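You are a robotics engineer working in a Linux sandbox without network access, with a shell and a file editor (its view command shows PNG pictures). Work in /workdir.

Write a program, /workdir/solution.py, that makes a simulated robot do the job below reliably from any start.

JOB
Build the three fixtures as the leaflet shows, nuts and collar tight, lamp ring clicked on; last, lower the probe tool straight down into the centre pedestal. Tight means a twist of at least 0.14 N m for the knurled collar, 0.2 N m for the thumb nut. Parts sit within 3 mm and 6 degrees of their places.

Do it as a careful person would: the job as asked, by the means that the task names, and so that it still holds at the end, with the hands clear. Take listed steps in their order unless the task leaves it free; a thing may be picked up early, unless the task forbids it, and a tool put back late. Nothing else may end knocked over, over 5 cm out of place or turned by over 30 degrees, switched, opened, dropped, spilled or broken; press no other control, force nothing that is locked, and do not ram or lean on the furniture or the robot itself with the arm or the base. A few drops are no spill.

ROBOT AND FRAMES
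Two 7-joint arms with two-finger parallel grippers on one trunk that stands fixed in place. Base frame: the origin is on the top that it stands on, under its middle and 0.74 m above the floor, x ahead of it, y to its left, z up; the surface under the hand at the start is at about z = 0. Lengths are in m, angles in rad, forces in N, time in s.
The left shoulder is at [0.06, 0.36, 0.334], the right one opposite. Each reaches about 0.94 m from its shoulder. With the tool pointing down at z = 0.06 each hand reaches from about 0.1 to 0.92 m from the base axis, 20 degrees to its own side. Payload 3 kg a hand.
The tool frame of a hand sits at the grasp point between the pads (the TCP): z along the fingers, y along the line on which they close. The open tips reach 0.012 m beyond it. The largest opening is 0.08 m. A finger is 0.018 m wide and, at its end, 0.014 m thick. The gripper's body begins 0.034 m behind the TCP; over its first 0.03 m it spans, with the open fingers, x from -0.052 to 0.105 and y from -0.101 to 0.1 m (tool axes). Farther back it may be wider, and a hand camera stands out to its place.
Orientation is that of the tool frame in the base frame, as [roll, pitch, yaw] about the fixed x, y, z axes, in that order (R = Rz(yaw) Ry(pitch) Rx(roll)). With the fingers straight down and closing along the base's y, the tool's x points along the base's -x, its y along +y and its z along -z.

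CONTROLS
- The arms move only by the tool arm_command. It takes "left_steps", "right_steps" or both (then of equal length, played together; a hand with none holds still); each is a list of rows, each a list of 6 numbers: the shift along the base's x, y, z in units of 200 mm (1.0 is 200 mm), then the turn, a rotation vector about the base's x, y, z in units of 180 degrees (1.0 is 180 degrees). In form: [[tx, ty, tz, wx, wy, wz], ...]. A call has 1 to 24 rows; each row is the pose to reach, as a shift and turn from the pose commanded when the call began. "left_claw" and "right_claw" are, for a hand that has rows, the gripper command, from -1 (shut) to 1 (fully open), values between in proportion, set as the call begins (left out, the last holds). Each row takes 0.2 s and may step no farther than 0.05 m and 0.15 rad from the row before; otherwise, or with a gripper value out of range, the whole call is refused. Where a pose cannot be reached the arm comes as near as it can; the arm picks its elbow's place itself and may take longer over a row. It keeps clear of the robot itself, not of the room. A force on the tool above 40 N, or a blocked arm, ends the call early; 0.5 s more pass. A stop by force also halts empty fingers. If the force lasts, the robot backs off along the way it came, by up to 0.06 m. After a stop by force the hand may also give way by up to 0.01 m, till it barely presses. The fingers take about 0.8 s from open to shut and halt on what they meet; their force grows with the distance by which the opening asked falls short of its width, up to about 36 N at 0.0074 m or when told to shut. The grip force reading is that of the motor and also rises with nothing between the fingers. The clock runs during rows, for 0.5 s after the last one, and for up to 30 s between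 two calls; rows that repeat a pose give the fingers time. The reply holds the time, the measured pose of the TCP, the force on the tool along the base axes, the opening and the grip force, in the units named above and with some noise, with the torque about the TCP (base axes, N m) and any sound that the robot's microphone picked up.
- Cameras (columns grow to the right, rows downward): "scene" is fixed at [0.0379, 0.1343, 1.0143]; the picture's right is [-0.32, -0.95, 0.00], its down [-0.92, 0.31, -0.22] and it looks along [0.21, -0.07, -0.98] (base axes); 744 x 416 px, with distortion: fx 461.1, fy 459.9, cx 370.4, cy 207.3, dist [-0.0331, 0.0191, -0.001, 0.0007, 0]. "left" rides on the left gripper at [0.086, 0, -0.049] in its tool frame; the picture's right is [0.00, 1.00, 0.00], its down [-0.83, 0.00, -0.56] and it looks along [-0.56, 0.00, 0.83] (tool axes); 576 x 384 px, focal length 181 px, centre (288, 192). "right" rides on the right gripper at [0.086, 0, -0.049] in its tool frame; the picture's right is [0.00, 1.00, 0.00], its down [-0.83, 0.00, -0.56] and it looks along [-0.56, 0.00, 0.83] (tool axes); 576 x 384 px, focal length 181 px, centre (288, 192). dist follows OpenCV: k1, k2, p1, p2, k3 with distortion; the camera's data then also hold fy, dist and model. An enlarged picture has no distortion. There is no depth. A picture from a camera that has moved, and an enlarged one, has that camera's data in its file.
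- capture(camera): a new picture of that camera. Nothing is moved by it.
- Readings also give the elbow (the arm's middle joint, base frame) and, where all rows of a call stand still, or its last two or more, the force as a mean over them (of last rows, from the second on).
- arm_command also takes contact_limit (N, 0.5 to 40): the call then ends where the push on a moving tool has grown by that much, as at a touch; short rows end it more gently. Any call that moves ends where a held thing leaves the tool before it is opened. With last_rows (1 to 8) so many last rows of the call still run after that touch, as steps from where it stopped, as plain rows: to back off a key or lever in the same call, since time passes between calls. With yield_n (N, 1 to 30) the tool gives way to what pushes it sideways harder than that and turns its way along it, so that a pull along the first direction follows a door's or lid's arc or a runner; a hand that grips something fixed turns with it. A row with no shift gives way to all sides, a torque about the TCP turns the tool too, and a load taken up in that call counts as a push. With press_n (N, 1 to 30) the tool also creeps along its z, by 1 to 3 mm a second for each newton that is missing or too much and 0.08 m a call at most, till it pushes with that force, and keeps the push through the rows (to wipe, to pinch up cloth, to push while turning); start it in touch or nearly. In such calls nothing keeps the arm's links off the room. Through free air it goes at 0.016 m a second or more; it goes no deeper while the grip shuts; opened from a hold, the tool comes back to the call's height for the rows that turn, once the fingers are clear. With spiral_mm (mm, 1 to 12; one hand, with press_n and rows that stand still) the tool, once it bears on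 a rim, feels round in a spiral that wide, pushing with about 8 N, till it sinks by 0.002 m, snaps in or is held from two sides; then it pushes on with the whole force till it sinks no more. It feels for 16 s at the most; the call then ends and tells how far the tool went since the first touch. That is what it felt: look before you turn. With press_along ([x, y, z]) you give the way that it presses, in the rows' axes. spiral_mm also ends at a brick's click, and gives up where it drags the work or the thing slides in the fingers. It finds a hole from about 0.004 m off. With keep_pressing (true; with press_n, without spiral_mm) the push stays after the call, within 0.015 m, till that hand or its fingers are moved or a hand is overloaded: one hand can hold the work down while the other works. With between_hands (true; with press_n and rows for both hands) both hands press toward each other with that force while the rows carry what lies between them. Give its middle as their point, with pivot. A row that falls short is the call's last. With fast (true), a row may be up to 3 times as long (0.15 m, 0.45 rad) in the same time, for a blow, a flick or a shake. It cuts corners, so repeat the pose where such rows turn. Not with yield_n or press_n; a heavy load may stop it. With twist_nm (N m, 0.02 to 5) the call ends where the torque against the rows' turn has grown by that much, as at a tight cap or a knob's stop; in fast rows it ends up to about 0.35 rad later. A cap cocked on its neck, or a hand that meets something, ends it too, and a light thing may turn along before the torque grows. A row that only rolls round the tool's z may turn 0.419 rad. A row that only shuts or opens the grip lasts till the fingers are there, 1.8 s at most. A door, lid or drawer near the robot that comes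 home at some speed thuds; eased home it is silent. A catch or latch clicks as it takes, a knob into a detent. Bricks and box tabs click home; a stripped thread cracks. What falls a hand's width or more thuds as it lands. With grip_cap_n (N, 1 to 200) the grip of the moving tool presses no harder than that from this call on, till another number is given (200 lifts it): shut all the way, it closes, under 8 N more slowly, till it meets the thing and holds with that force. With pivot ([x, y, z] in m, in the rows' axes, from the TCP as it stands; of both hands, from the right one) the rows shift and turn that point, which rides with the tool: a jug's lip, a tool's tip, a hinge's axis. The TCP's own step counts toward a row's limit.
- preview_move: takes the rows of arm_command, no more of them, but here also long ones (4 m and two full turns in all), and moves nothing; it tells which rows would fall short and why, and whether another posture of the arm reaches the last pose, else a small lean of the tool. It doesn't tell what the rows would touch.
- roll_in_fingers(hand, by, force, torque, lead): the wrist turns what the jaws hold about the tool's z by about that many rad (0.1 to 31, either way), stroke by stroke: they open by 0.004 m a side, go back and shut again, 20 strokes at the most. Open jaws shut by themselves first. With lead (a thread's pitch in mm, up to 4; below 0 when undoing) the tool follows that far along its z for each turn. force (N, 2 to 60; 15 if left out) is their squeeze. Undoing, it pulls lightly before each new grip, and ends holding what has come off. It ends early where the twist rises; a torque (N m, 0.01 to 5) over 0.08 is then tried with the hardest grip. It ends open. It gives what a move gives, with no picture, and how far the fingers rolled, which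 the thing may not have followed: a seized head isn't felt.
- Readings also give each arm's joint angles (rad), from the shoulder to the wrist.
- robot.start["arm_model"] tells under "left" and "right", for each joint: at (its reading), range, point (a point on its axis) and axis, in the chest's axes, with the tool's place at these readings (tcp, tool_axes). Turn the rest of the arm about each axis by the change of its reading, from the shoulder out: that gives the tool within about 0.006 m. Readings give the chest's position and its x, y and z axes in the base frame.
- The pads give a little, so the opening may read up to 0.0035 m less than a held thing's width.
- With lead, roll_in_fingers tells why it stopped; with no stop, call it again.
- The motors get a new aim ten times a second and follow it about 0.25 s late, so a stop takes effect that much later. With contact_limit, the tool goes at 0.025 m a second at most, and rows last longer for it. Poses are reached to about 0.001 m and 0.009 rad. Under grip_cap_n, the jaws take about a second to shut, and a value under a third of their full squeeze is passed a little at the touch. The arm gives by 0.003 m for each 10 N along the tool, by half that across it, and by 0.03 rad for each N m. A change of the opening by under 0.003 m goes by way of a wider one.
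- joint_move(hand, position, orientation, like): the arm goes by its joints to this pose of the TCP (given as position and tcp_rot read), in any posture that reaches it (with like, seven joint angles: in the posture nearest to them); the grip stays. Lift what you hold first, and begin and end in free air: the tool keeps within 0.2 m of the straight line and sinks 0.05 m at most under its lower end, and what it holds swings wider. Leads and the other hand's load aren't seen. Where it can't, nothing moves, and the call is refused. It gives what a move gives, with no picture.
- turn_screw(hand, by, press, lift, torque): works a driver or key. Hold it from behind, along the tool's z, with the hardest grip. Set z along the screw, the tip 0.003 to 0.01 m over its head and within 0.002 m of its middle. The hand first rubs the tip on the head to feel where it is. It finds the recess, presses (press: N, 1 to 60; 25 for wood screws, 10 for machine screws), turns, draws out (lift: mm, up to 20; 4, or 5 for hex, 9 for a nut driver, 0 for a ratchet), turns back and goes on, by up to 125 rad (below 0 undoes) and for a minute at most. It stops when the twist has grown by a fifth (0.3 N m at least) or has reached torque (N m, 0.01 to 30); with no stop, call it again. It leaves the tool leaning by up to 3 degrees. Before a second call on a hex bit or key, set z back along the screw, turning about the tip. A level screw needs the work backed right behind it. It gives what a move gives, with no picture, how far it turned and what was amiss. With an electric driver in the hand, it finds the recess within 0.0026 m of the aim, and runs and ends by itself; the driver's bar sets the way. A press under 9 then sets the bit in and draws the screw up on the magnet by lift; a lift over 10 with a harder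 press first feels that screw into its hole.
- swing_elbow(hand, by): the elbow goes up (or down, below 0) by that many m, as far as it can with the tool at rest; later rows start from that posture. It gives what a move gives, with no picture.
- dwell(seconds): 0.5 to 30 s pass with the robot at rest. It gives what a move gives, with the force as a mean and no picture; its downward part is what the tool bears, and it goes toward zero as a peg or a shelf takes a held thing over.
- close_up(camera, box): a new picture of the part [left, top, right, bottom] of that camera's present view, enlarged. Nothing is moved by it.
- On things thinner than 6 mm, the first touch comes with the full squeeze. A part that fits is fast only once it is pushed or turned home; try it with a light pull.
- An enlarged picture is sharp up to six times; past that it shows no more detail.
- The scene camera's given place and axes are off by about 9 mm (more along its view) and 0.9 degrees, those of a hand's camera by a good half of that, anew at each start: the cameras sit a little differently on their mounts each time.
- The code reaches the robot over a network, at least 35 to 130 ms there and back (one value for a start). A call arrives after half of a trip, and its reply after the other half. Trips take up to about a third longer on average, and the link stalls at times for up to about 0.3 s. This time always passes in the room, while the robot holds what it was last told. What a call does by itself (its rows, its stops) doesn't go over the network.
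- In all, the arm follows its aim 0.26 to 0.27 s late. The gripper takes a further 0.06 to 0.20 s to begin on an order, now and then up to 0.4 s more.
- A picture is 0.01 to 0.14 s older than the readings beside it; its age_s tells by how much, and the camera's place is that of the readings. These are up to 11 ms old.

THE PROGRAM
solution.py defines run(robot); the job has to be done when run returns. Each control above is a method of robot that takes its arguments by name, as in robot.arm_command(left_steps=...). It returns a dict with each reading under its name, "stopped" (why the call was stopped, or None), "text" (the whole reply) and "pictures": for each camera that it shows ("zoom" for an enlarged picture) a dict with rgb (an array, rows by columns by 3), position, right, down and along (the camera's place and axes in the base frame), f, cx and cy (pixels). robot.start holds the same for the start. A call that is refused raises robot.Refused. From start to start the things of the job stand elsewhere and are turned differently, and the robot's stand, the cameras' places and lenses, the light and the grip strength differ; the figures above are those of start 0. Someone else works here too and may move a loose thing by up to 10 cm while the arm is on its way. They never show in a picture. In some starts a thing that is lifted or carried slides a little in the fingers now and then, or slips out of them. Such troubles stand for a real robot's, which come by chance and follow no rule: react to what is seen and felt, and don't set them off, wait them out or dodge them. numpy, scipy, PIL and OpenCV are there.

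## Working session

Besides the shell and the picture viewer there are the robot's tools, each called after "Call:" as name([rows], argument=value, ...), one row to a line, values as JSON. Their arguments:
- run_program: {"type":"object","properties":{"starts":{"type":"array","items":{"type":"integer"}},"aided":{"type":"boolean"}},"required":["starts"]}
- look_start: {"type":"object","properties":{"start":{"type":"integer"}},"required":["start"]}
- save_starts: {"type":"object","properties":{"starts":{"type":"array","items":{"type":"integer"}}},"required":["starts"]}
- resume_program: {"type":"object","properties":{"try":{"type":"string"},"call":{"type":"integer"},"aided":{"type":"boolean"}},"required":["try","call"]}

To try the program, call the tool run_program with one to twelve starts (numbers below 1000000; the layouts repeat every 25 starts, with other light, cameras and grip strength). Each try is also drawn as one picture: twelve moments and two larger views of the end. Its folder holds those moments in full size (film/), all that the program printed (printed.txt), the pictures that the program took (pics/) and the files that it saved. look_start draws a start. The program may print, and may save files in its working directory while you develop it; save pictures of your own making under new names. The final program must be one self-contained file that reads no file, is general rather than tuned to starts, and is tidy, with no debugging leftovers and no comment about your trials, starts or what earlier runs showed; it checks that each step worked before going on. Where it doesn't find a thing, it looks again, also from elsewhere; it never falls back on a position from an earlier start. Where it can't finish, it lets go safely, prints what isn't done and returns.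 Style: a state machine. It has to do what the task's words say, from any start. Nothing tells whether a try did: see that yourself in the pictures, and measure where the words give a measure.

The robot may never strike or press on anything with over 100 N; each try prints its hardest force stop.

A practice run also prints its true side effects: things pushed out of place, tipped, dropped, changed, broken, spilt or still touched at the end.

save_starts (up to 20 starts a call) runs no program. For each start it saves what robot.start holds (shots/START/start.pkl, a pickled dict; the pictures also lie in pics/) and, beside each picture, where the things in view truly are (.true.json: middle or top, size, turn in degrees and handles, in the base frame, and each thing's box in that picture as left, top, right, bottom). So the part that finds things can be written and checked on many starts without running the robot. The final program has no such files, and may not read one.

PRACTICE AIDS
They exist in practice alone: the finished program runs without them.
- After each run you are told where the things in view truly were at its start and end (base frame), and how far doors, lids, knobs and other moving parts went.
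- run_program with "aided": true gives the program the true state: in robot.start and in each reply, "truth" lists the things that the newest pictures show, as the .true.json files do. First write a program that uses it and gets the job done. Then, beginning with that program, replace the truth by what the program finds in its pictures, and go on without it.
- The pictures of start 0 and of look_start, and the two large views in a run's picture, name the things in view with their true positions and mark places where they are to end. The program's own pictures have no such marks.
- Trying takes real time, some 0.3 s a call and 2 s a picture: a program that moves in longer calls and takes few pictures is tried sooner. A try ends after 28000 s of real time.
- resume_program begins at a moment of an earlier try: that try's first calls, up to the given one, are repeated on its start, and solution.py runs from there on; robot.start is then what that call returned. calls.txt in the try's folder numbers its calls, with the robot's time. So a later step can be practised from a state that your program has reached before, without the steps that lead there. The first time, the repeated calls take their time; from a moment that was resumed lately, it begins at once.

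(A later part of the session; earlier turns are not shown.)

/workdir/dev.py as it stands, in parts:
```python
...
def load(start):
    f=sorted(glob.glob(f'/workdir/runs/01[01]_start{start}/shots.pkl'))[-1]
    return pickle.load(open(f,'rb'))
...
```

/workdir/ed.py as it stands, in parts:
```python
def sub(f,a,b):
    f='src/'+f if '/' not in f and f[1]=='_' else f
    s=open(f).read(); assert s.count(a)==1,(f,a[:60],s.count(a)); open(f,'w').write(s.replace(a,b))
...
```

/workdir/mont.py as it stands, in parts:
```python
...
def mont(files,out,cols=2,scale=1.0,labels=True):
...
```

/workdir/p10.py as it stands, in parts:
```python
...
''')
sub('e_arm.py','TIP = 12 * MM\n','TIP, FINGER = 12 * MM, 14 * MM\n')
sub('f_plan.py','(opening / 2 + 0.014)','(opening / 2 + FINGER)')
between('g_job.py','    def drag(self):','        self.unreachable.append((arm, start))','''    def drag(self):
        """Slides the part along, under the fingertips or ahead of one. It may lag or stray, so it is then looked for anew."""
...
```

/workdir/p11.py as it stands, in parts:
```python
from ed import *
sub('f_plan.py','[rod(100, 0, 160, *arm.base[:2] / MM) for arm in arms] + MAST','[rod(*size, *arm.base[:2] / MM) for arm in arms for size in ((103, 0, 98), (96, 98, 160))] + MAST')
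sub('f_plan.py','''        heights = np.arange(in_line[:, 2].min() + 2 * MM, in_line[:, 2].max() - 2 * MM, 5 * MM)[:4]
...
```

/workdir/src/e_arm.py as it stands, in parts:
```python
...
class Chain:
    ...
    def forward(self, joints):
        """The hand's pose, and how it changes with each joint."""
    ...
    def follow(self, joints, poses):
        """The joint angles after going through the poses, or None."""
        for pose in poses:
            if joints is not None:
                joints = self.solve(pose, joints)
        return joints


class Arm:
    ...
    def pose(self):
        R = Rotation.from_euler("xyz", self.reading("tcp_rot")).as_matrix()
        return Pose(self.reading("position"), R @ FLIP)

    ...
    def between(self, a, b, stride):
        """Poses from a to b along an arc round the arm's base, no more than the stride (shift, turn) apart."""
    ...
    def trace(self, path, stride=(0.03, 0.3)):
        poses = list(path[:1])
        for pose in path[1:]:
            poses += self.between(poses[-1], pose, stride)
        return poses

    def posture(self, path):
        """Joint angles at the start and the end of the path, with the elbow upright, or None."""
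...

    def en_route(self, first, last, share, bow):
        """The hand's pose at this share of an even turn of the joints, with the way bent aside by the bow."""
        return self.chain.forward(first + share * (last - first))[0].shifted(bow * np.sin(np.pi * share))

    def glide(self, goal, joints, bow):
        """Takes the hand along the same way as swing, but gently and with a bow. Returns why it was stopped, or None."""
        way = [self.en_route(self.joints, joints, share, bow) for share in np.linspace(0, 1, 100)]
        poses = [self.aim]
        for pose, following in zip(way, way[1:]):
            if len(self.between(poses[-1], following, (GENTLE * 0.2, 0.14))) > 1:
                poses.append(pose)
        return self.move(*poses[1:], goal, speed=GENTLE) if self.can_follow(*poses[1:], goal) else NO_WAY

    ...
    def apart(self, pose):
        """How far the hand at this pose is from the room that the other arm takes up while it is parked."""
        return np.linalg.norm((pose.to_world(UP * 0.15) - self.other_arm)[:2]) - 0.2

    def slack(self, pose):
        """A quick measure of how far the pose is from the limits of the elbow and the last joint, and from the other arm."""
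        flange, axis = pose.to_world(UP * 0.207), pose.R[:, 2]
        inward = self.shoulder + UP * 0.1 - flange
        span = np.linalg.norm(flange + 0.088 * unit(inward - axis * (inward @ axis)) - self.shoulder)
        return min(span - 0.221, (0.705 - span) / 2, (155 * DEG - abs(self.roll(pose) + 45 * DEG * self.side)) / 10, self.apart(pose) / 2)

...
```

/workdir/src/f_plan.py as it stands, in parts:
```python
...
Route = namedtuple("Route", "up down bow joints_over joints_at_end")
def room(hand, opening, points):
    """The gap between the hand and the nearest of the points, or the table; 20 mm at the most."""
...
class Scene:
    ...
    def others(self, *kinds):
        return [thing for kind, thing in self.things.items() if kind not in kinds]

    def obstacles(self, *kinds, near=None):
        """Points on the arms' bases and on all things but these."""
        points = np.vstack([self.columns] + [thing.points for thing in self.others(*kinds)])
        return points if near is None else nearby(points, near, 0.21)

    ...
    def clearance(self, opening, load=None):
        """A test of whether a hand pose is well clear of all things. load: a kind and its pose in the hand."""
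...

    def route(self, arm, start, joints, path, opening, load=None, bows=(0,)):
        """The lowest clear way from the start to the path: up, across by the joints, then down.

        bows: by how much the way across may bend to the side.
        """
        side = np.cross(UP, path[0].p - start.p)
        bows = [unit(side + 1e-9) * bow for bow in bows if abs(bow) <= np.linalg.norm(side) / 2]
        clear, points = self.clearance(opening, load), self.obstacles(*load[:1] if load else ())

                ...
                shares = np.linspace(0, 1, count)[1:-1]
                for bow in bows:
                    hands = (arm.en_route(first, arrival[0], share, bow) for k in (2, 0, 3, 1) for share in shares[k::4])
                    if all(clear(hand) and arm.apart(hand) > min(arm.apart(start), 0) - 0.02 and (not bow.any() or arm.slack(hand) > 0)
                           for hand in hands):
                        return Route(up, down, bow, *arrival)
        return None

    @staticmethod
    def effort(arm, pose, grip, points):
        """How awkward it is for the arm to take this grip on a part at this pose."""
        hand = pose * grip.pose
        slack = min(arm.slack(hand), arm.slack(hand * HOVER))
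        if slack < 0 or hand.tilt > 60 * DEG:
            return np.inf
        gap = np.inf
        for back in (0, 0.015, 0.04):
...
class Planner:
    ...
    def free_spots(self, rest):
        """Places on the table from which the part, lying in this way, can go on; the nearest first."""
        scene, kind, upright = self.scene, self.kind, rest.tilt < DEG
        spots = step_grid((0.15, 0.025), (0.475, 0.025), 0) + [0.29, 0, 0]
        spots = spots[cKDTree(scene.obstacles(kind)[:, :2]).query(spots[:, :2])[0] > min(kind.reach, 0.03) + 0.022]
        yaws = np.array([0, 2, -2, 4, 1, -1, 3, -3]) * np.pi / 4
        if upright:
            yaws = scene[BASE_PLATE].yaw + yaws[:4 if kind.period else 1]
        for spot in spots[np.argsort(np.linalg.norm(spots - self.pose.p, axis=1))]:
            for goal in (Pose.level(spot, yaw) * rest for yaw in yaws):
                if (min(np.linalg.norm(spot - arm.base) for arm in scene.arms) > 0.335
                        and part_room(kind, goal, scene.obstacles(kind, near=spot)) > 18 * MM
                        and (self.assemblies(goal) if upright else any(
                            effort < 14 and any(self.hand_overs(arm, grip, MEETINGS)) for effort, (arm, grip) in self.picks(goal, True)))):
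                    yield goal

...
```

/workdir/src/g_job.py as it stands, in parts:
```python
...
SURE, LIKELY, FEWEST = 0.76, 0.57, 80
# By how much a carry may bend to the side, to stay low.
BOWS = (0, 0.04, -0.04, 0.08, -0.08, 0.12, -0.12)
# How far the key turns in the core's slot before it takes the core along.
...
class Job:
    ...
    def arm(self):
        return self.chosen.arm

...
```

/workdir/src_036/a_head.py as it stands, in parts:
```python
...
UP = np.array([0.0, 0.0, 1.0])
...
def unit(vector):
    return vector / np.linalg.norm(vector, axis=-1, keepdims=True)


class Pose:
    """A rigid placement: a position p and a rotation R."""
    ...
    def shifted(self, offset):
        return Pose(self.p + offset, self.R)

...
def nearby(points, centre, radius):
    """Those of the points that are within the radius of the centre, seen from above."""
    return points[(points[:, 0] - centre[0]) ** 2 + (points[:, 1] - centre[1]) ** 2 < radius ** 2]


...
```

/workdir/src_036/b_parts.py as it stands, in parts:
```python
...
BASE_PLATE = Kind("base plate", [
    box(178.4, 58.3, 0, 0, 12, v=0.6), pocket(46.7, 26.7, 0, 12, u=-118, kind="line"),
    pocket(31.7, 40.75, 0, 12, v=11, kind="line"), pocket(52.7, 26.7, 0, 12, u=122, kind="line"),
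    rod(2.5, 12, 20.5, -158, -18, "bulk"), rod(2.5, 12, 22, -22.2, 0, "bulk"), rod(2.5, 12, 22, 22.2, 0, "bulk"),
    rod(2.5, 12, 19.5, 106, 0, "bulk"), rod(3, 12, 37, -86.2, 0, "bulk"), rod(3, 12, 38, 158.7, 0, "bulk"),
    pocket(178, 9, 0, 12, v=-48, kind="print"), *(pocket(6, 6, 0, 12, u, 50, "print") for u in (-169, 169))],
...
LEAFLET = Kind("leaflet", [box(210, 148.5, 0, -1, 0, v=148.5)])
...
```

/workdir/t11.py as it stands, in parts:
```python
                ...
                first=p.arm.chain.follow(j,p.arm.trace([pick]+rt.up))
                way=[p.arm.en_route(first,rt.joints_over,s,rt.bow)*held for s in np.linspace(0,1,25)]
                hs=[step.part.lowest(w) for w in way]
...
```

View /workdir/v/a.png

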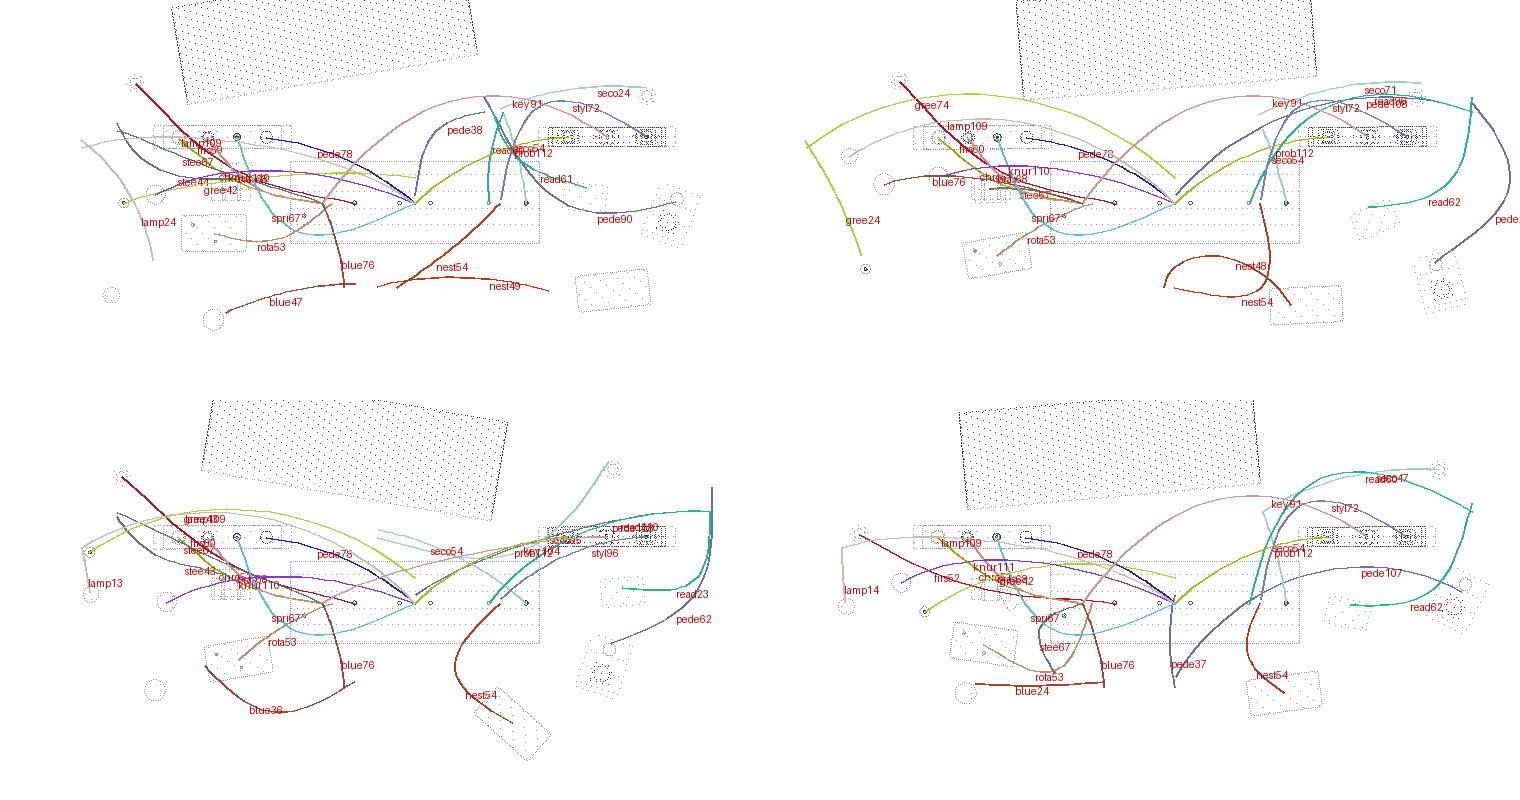

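```bash
cd /workdir && cat > p12.py <<'E'
from ed import *
between('e_arm.py','    def en_route(','    def glide(','''    def ways(self, first, last, count, bows):
        """For each bow the hand's poses during an even turn of the joints, with the way bent aside by that bow."""
        hands = [(self.chain.forward(first + share * (last - first))[0], np.sin(np.pi * share)) for share in np.linspace(0, 1, count)]
        return [[hand.shifted(bow * share) for hand, share in hands] for bow in bows]

''')
sub('e_arm.py','''        way = [self.en_route(self.joints, joints, share, bow) for share in np.linspace(0, 1, 100)]
        poses = [self.aim]
''','''        way, poses = self.ways(self.joints, joints, 100, [bow])[0], [self.aim]
''')
between('f_plan.py','    def route(self','    @staticmethod','''    def hazard(self, kind, ways):
        """How risky it is to carry a part along each of the ways (rows of points): by length, height and what is underneath."""
        trees = [cKDTree(points[:, :2]) for points in [self.columns] + [thing.points for thing in self.others(kind, BASE_PLATE)]]
        crowd = sum(np.maximum(1 - tree.query(ways[..., :2], distance_upper_bound=0.07)[0] / 0.07, 0) for tree in trees)
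        rate = 0.5 + crowd + ways[..., 2] / 0.1 + 3 * (np.abs(ways[..., 1]) > 0.5)
        return (rate[:, 1:] * np.linalg.norm(np.diff(ways, axis=1), axis=-1)).sum(1)

    def route(self, arm, start, joints, path, opening, load=None, bows=(0,)):
        """The lowest and safest clear way from the start to the path: up, across by the joints, then down.

        bows: by how much the way across may bend to the side.
        """
        side = np.cross(UP, path[0].p - start.p)
        bows = [unit(side + 1e-9) * bow for bow in bows if abs(bow) <= np.linalg.norm(side) / 2]
        clear, points = self.clearance(opening, load), self.obstacles(*load[:1] if load else ())
        best, least = None, np.inf

        def ascent(pose, height):
            """Back along the fingers first, then straight up."""
            backed = pose * Pose(UP * min(max(height - pose.p[2], 0) / max(pose.R[2, 2], 0.5), 0.05))
            return [backed, backed.shifted(UP * max(height - backed.p[2], 0))]

        def passable(hands, bow):
            return all(clear(hand) and arm.apart(hand) > min(arm.apart(start), 0) - 0.02 and (not bow.any() or arm.slack(hand) > 0)
                       for k in (2, 4, 3, 1) for hand in hands[k:-1:4])

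        for height in np.arange(min(start.p[2], path[0].p[2]), 0.4, 0.012):
            up, down = ascent(start, height), ascent(path[0], height)[::-1] + path[:1]
            if min(room(pose, opening, nearby(points, pose.p, 0.3)) for pose in (down[0], down[2])) < 0:
                break
            if not (clear(up[1]) and clear(down[0])):
                continue
            first, arrival = arm.chain.follow(joints, arm.trace([start] + up)), arm.posture(down + path[1:])
            if first is None or not arrival:
                continue
            ways = arm.ways(first, arrival[0], int(np.abs(arrival[0] - first) @ [40, 40, 30, 30, 15, 15, 7]) + 2, bows)
            risks = self.hazard(load[0], np.array([[hand.p for hand in way] for way in ways])) if bows[1:] else np.zeros(1)
            for k in np.argsort(risks):
                if risks[k] < least and passable(ways[k], bows[k]):
                    best, least = Route(up, down, bows[k], *arrival), risks[k]
            if risks.min() >= least:
                break
        return best

''')
sub('f_plan.py','''from which the part, lying in this way, can go on; the nearest first."""''','''from which the part, lying in this way, can go on; the safest to get to first."""''')
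sub('f_plan.py','''        for spot in spots[np.argsort(np.linalg.norm(spots - self.pose.p, axis=1))]:
''','''        risks = [scene.hazard(kind, np.linspace(end.p * [1, 1, 0], spots, 15, axis=1)) for end in (self.pose, self.seat)]
        for spot in spots[np.argsort(1.5 * risks[0] + risks[1])]:
''')
sub('g_job.py','''# By how much a carry may bend to the side, to stay low.
BOWS = (0, 0.04, -0.04, 0.08, -0.08, 0.12, -0.12)''','''# By how much a carry may bend to the side, to stay low and over the free table.
BOWS = (0, 0.04, -0.04, 0.08, -0.08, 0.12, -0.12, 0.16, -0.16)''')
E
python3 p12.py && sed -i 's/way=\[p.arm.en_route(first,rt.joints_over,s,rt.bow)\*held for s in np.linspace(0,1,25)\]/way=[h*held for h in p.arm.ways(first,rt.joints_over,25,[rt.bow])[0]]/' t11.py && time python3 t11.py 7 8 0 5
```

```text
7  rotar:r53/b40 pedes:r59/b40 pedes:r37/b0 nest :r24/b0 nest :l54/b0 first:l59/b80 secon:r24/b40 secon:l54/b0 chrom:l51/b40 steel:l44/b40 steel:l67/b0 brass:l68/b40 blue :r47/b0 blue :l76/b0 sprin:l89/b40 green:r42/b40 pedes:l78/b40 knurl:r110/b120 lamp :l24/b40 lamp :l109/b0 reade:r62/b40 reade:r60/b0 key t:r91/b40 stylu:r96/b0 probe:r112/b40
8  rotar:r53/b39 pedes:r36/b40 pedes:r37/b0 nest :l48/b40 nest :l54/b0 first:l108/b40 secon:r71/b0 secon:l54/b0 chrom:l51/b40 steel:l67/b0 brass:l68/b40 blue :r76/b40 sprin:l89/b40 green:l59/b80 green:r84/b0 pedes:l78/b40 knurl:r110/b160 lamp :l109/b0 reade:r48/b40 reade:r59/b0 key t:r91/b40 stylu:r96/b0 probe:r112/b39
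0  rotar:r53/b0 pedes:r36/b40 pedes:r37/b0 nest :l54/b0 first:l71/b40 secon:r95/b120 secon:l54/b0 chrom:l51/b40 steel:l44/b40 steel:l67/b0 brass:l68/b40 blue :l36/b80 blue :l76/b0 sprin:l89/b40 green:l43/b0 pedes:l78/b40 knurl:r110/b119 lamp :l36/b40 lamp :r109/b40 reade:r71/b0 reade:r59/b0 key t:r116/b0 stylu:r96/b0 probe:r112/b0
5  rotar:r53/b39 pedes:r132/b40 pedes:r37/b0 nest :l54/b0 first:l52/b80 secon:r47/b0 secon:l54/b0 chrom:l51/b40 steel:r67/b0 brass:l68/b40 blue :l24/b0 blue :l76/b0 sprin:l89/b40 green:r42/b0 pedes:l78/b40 knurl:r111/b120 lamp :l48/b40 lamp :r109/b40 reade:r72/b0 reade:r59/b0 key t:r91/b40 stylu:r96/b0 probe:r112/b40
real	2m38.580s
user	2m37.474s
sys	0m0.173s
```

View /workdir/v/a.png

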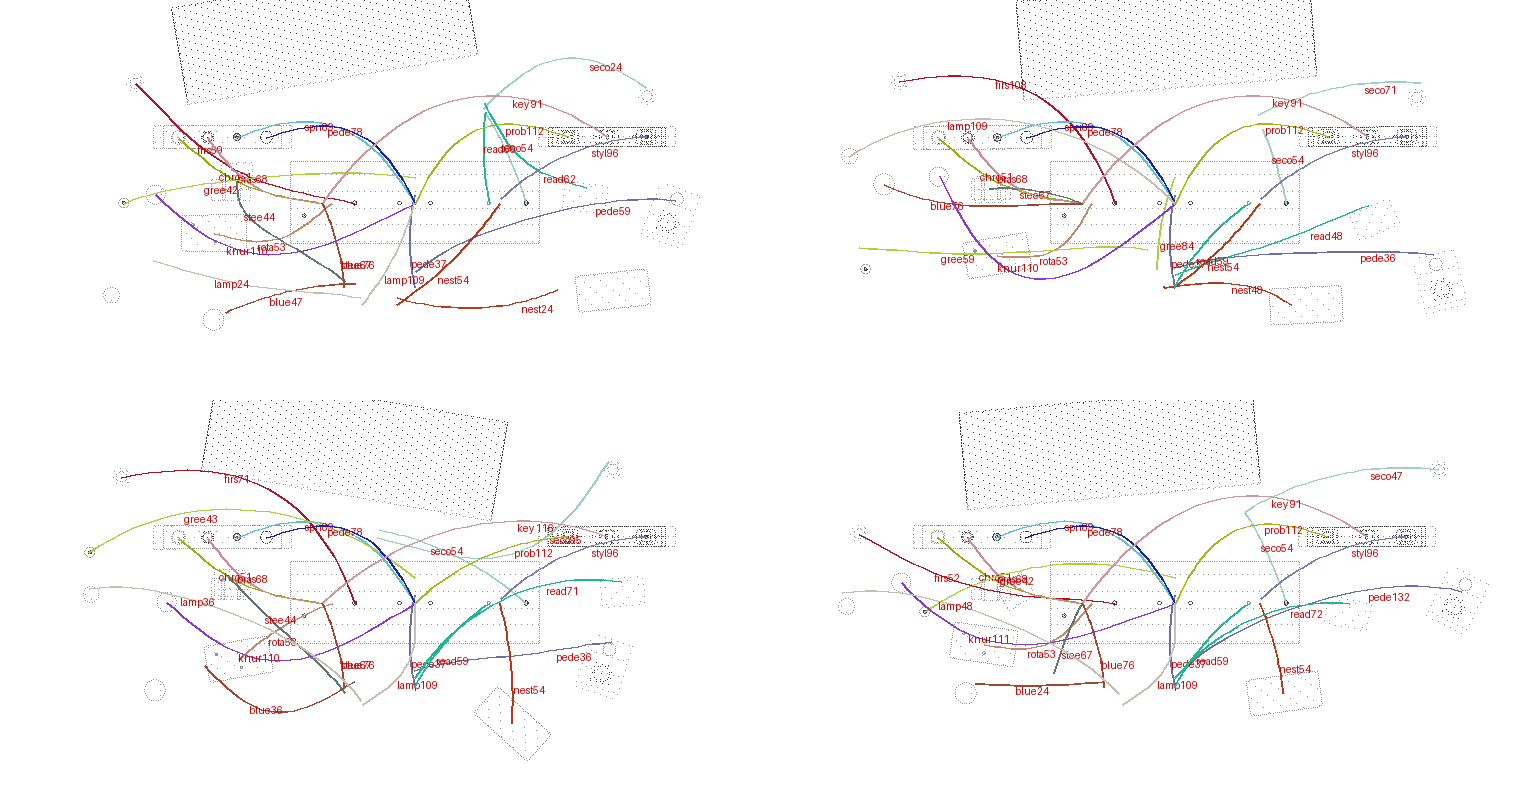

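```bash
cd /workdir && cat > p13.py <<'E'
from ed import *
between('f_plan.py','        trees = [cKDTree(points[:, :2]) for points in [self.columns]','        rate = 0.5','''        things = [(self.columns, 2, 0.07), (self.things[LEAFLET].points, 8, 0.1)]
        things += [(thing.points, 1, 0.06) for thing in self.others(kind, BASE_PLATE, LEAFLET)]
        crowd = sum(weight * np.maximum(1 - cKDTree(points[:, :2]).query(ways[..., :2], distance_upper_bound=berth)[0] / berth, 0)
                    for points, weight, berth in things)
''')
E
python3 p13.py; (python3 t11.py 8 0 >/tmp/a.txt; cp v/a.png v/b1.png) & (sleep 3; sed 's#v/a.png#v/b2.png#' t11.py > t11b.py; python3 t11b.py 7 2 > /tmp/b.txt); wait; cat /tmp/a.txt /tmp/b.txt; python3 -c "
from PIL import Image
from mont import mont
mont([Image.open('v/b1.png'),Image.open('v/b2.png')],'v/a.png',1)"
```

```text
8  rotar:r53/b0 pedes:r36/b40 pedes:r37/b0 nest :l48/b40 nest :l54/b0 first:l60/b80 secon:r110/b120 secon:l54/b40 chrom:l51/b40 steel:l67/b0 brass:l68/b40 blue :r76/b40 sprin:l67/b120 green:l50/b119 green:r71/b0 pedes:l78/b0 knurl:r110/b160 lamp :l109/b80 reade:r48/b40 reade:r59/b0 key t:r104/b40 stylu:r96/b0 probe:r112/b0
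0  rotar:r53/b0 pedes:r36/b40 pedes:r37/b0 nest :l54/b0 first:l60/b80 secon:r100/b80 secon:l54/b40 chrom:l51/b40 steel:l44/b40 steel:l67/b0 brass:l68/b40 blue :l36/b80 blue :l76/b0 sprin:l67/b120 green:l43/b80 pedes:l78/b0 knurl:r110/b119 lamp :l36/b40 lamp :r109/b40 reade:r71/b0 reade:r59/b0 key t:r116/b80 stylu:r96/b0 probe:r112/b40
7  rotar:r53/b40 pedes:r59/b40 pedes:r37/b0 nest :r24/b0 nest :l54/b0 first:l59/b80 secon:r24/b0 secon:l54/b0 chrom:l51/b40 steel:l44/b40 steel:l67/b0 brass:l68/b40 blue :r47/b0 blue :l76/b0 sprin:l89/b0 green:r42/b40 pedes:l78/b0 knurl:r110/b120 lamp :l35/b80 lamp :l109/b0 reade:r61/b40 reade:r60/b0 key t:r104/b0 stylu:r96/b0 probe:r112/b40
steel plate: there is no way to grip it
2  rotar:r53/b40 pedes:r36/b80 pedes:r37/b0 nest :l54/b0 first:l52/b40 secon:r60/b40 secon:l54/b0 chrom:l51/b40 steel FAIL brass:l68/b40 blue :l24/b40 blue :l76/b40 sprin:l67/b120 green:r42/b40 pedes:l78/b0 knurl:r110/b159 lamp :l36/b120 lamp :r109/b40 reade:r36/b39 reade:r59/b0 key t:r116/b79 stylu:r96/b0 probe:r112/b39
```

View /workdir/v/a.png

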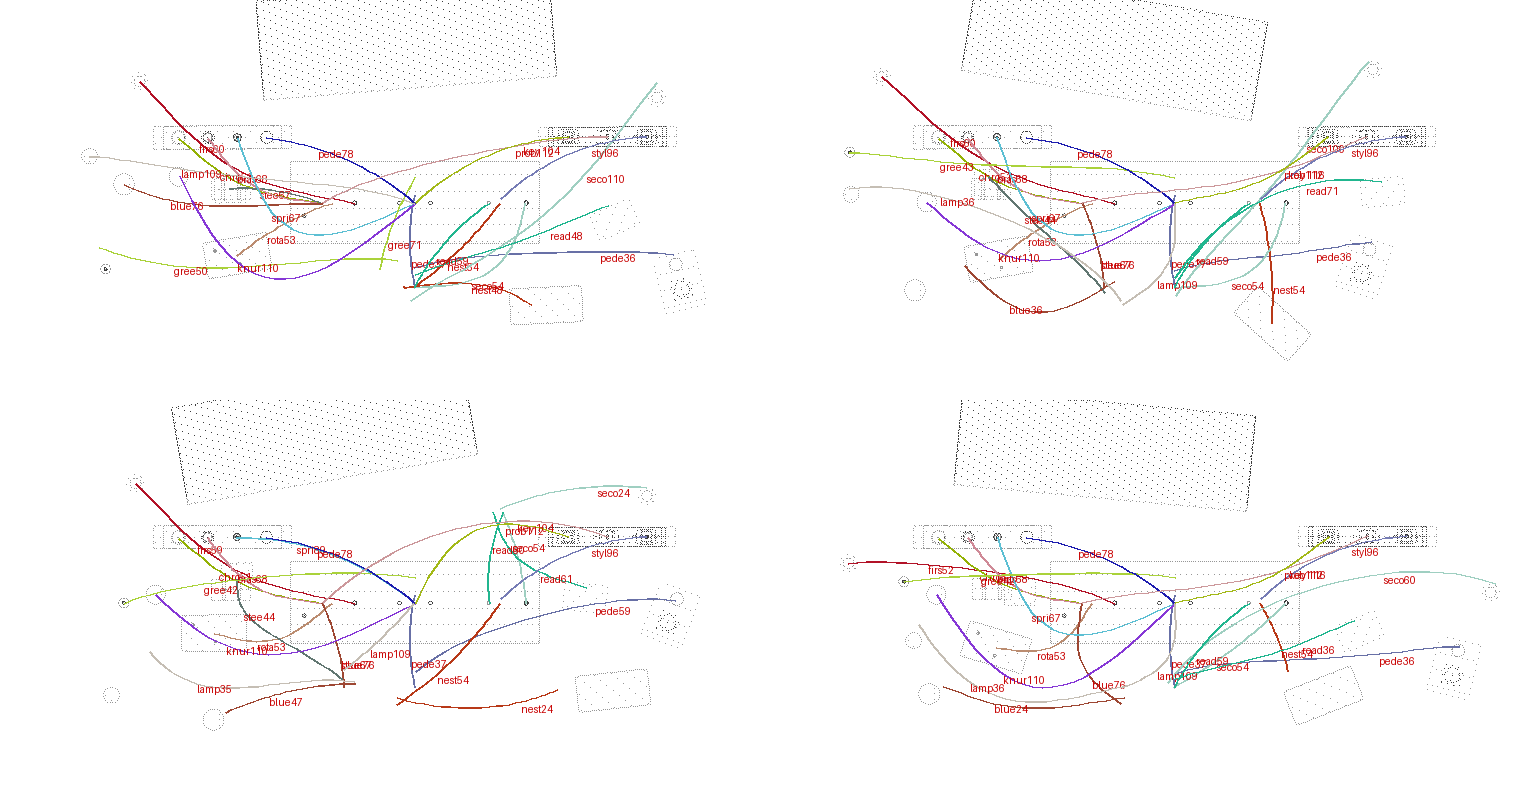

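```bash
cd /workdir && cat build.sh && wc -l src/*.py && cat hooks.py && cat x.py && ls runs | tail -8
```

```text
#!/bin/bash
# build.sh clean | build.sh [-r statefile] [extra.py]
cd /workdir
if [ "$1" = clean ]; then cat src/[a-y]_*.py > solution.py; exit; fi
cat src/[a-y]_*.py hooks.py > solution.py
if [ "$1" = -r ]; then python3 -c "
import base64,zlib,sys
print('RESUME =',repr(base64.b64encode(zlib.compress(open('$2','rb').read())).decode()))" >> solution.py
n=$(basename $2 .pkl | sed 's/state0*//'); grep "^S$n " $(dirname $2)/log.txt; shift 2; fi
[ -n "$1" ] && cat $1 >> solution.py
python3 -m py_compile solution.py
   193 src/a_head.py
   124 src/b_parts.py
   280 src/c_fit.py
   308 src/d_find.py
   274 src/e_arm.py
   454 src/f_plan.py
   560 src/g_job.py
  2193 total


# ======================= development hooks
import pickle, time, io, re, traceback
from PIL import Image
np.set_printoptions(precision=2, suppress=True, linewidth=200)
cv2.setNumThreads(1)
_LOG = open('log.txt', 'w')
_N = {'calls': 0, 'state': 0, 'pic': 0}
def log(*a):
    _print(*a, file=_LOG, flush=True)
_print = print
def show(P): return '(%.1f %.1f %.1f y%.1f t%.1f)' % (*(P.p * 1000), P.yaw / DEG, P.tilt / DEG)
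def overlay(view, items, gamma=0.7):
    im = (255 * (view.smooth / 255) ** gamma).astype(np.uint8)
    for shape, pose in items:
        e = Edges(shape, pose, view, 0.6 * MM, np.clip(shape_size(shape) / 25, 0.6 * MM, 3 * MM))
        if not len(e.points): continue
        e.match(0.4 * MM); ok = (np.abs(e.errors(pose)) < np.maximum(0.45 * MM, 1.1 * e.scale)) & (e.weight > 0.25)
        for p, o in zip(e.pixels, ok):
            cv2.circle(im, tuple(int(round(x * 16)) for x in p), 12, (0, 255, 0) if o else (255, 0, 255), -1, cv2.LINE_AA, 4)
    return Image.fromarray(im).rotate(180)
_KINDS = {k.name: k for k in [BASE_PLATE, LEAFLET, PARTS_RACK, TOOL_RACK, STAND] + [s.part for s in STEPS]}
class _P(pickle.Pickler):
    def persistent_id(s, o):
        if isinstance(o, Kind): return ('kind', o.name)
        if isinstance(o, Link): return ('link', '')
        if isinstance(o, State): return ('state', o.name)
        if isinstance(o, Purpose): return ('purpose', o.name)
        if isinstance(o, type) and o.__name__ in globals() and globals()[o.__name__] is o and o.__module__ == Pose.__module__: return ('class', o.__name__)
class _U(pickle.Unpickler):
    def persistent_load(s, i):
        return _KINDS[i[1]] if i[0] == 'kind' else s.link if i[0] == 'link' else State[i[1]] if i[0] == 'state' else Purpose[i[1]] if i[0] == 'purpose' else globals()[i[1]]
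def dump(o, f): 
    with open(f, 'wb') as h: _P(h).dump(o)
_call = Link.call
def _logged(self, control, **k):
    t = time.time()
    try: r = _call(self, control, **k)
    except self.robot.Refused as e:
        log('  *REFUSED', control, e); raise
    _N['calls'] += 1
    if control in ('capture', 'close_up'): return r
    if control == 'preview_move':
        log('   #%d preview %s' % (_N['calls'], 'ok' if 'every row is in reach' in r['text'] else r['text'][:150])); return r
    h = k.get('hand') or ('left' if 'left_steps' in k else 'right')
    opts = {a: (round(b, 3) if isinstance(b, float) else b) for a, b in k.items() if 'steps' not in a and a not in ('hand', 'position', 'orientation', 'like')}
    R = Rotation.from_euler('xyz', r[h + '_tcp_rot']).as_matrix() @ FLIP
    said = ' | '.join(l for l in r['text'].split('\n') if not re.match(r'(clock|left_|right_|chest|left joints|right joints|stops so far)', l) and l.strip())
    said = re.sub('the force on the tool changed by as much as was asked[^|]*', 'TOUCH', said).replace('; the commanded pose is now the measured one', '').replace(' tool went since the first touch', '').replace('it sank and bears again, or is held from two sides', 'SANK').replace('stopped in row', 'stop row').replace(' (right hand)', '').replace(' (left hand)', '')
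    log(('  *' if said or 'press_n' in k or 'contact_limit' in k or control not in ('arm_command', 'joint_move') else '   ') + '#%d t%.0f %s%s %s %s -> %s o%.1f F%s T%s q%s %s' % (_N['calls'], r['clock'], h[0], len(k.get(h + '_steps', '')), '' if control == 'arm_command' else control, opts or '',
        show(Pose(r[h + '_position'], R)), r[h + '_opening'] * 1000, r[h + '_wrist_force'], r[h + '_ft_torque'], str(np.round(r[h + '_joint angles'], 1).tolist()).replace(' ', ''), said[:420]))
    return r
Link.call = _logged
def _watch(name, get):
    f = getattr(Job, name)
    def g(self, *a, **k):
        r = f(self, *a, **k)
        kind, guess, views = get(self, *a, **k)
        _N['pic'] += 1
        log('  FIT%d %s %s sup %.2f n%d d=%s %s' % (_N['pic'], name, kind.name, r.support, r.count, (r.pose.p - guess.p) * 1000, show(r.pose)))
        overlay(views[0], [(kind.shape, r.pose)]).save('fit%03d.jpg' % _N['pic'], quality=88)
        dump((kind, guess, r.pose, [(v.__dict__ | {'smooth': v.smooth.round().astype(np.uint8), 'known': None, 'fields': {}, 'strange': None}) for v in views]), 'fit%03d.pkl' % _N['pic'])
        return r
    setattr(Job, name, g)
_watch('refine', lambda self, kind, guess, views, shift, also=(), **k: (kind, guess, [v.behind(self.scene.blockers(kind, guess.p) + list(also)) for v in views]))
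_watch('in_hand', lambda self, view, *a, **k: (self.part, view.hand * self.held, [view]))
_watch('slanted', lambda self, guess, views: (self.part, guess, views))
_watch('tumbled', lambda self, guess, views: (self.part, guess, views))
_watch("in_both_views", lambda self, guess, views: (self.part, guess, views))
_enter = Job.enter
STOP = lambda job, state: False
def _entered(self, state):
    _N['state'] += 1
    if STOP(self, state): return State.DONE
    keep = {k: v for k, v in self.__dict__.items() if not (k in ('tiles', 'overviews') and state.value > State.MAP.value)}
    if state.value > State.MAP.value:
        for a in self.arms: a.shots = []
    if state.name in ('MAP', 'NEXT_STEP', 'PLAN', 'GRASP', 'ALIGN', 'INSERT', 'SCREW', 'CLICK', 'SEARCH', 'DRAG', 'CARRY', 'RELEASE', 'INSPECT', 'TAKE'):
        dump((state, keep, dict(_N)), 'state%03d.pkl' % _N['state'])
    extra = ''
    if state is State.APPROACH: extra = '%s grip %s w%.0f goal %s %s' % (self.arm.hand, show(self.chosen.grip.pose), self.chosen.grip.width * 1000, show(self.chosen.goal), self.chosen.purpose.name)
    if state is State.RELEASE and self.held: extra = 'height %.2f' % (self.height() * 1000)
    log('S%d #%d %s %s real %.0f %s' % (_N['state'], _N['calls'], state.name, self.part.name if self.done < len(STEPS) else '', time.time() - _T0, extra))
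    r = _enter(self, state)
    if state is State.MAP:
        for k, t in self.scene.things.items(): log('    ', k.name, show(t.pose))
    return r
Job.enter = _entered
def print(*a):
    _print(*a); log('PRINT', *a)
_T0 = time.time()
RESUME = None
def run(robot):
    try:
        if RESUME is None:
            return Job(robot).run()
        import base64, zlib
        u = _U(io.BytesIO(zlib.decompress(base64.b64decode(RESUME)))); u.link = Link(robot)
        state, keep, n = u.load(); _N.update(n); _N['state'] -= 1
        job = Job.__new__(Job); job.tiles, job.overviews = {}, {}; job.__dict__.update(keep)
        if 'left_position' not in robot.start: u.link.call('dwell', seconds=0.5)
        old = job.scene; job.scene = Scene(job.arms); job.spots = getattr(job, 'spots', [])
        for k, t in old.things.items(): job.scene[k] = t.pose
        for a in job.arms: a.other_arm = Arm.OTHER(a)
        resumed(job, state)
    except Exception:
        log(traceback.format_exc()); raise
def resumed(job, state): job.run(state)
_ih = Job.in_hand
def _in_hand(self, view):
    r = _ih(self, view)
    guess, shape, frame = view.hand * self.held, self.part.shape, (view.hand.R, view.hand.p)
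    spread = np.array([0.5 * MM, 0.25 * MM, 0.3 * MM, 0.004, 0.01, 0.004 * bool(self.part.period)])
    slid = search_shape(shape, guess, [view], step_grid((4 * MM, MM), 0, (8 * MM, MM), 0, (12 * DEG, 3 * DEG), 0), spread * [2, 1, 10, 1, 6, 1], *frame)
    log('    slid %.2f %.2f' % (r.support, slid.support), view.hand.to_local(slid.pose.p) * 1000 - self.held.p * 1000, turn_of(guess.R.T @ slid.pose.R) / DEG)
    return r
Job.in_hand = _in_hand
Arm.OTHER = lambda a: a.shoulder * [1, -1, 0] + [0.05, -0.03 * a.side, 0]
_search = Job.search
def search(self):
    n = len(self.leads); r = _search(self)
    if not n and self.leads: log('  *leads', ' '.join('%s t%d' % (np.round(l.to_world(self.part.middle) * 1000).astype(int), l.tilt / DEG) for l in self.leads))
    return r
Job.search = search
def run(robot):
    job = Job(robot); arm = job.arms[0]
    top = hand_pose(arm.base + [0.25, 0, 0.15], 0, 40 * DEG)
    arm.move(top, rest=2)
    for bearing in (0, -40):
      for lean, roll in ((35, 0), (40, 0), (45, 0), (45, 30), (50, 0), (-15, -180), (-25, -180), (-30, -180)):
        z = tip_drop(lean * DEG) + 0.003
        def at(r, z): return hand_pose(arm.base + turn(UP * bearing * DEG) @ [r, 0, z], (bearing + roll) * DEG, lean * DEG)
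        way = arm.trace([arm.aim, at(0.24, 0.1), at(0.2, z)], (0.2, 0.8))[1:]
        rs = np.arange(0.165, 0.089, -0.005)
        t = job.link.robot.preview_move(**arm.steps(arm.aim, way + [at(r, z) for r in rs]))["text"]
        log(bearing, lean, roll, 'first', len(way) + 1, t[:420].replace('\n', ' | '))
032_start4
033_start8
033_start9
034_start0
035_start10
035_start7
036_start7
037_start7
```

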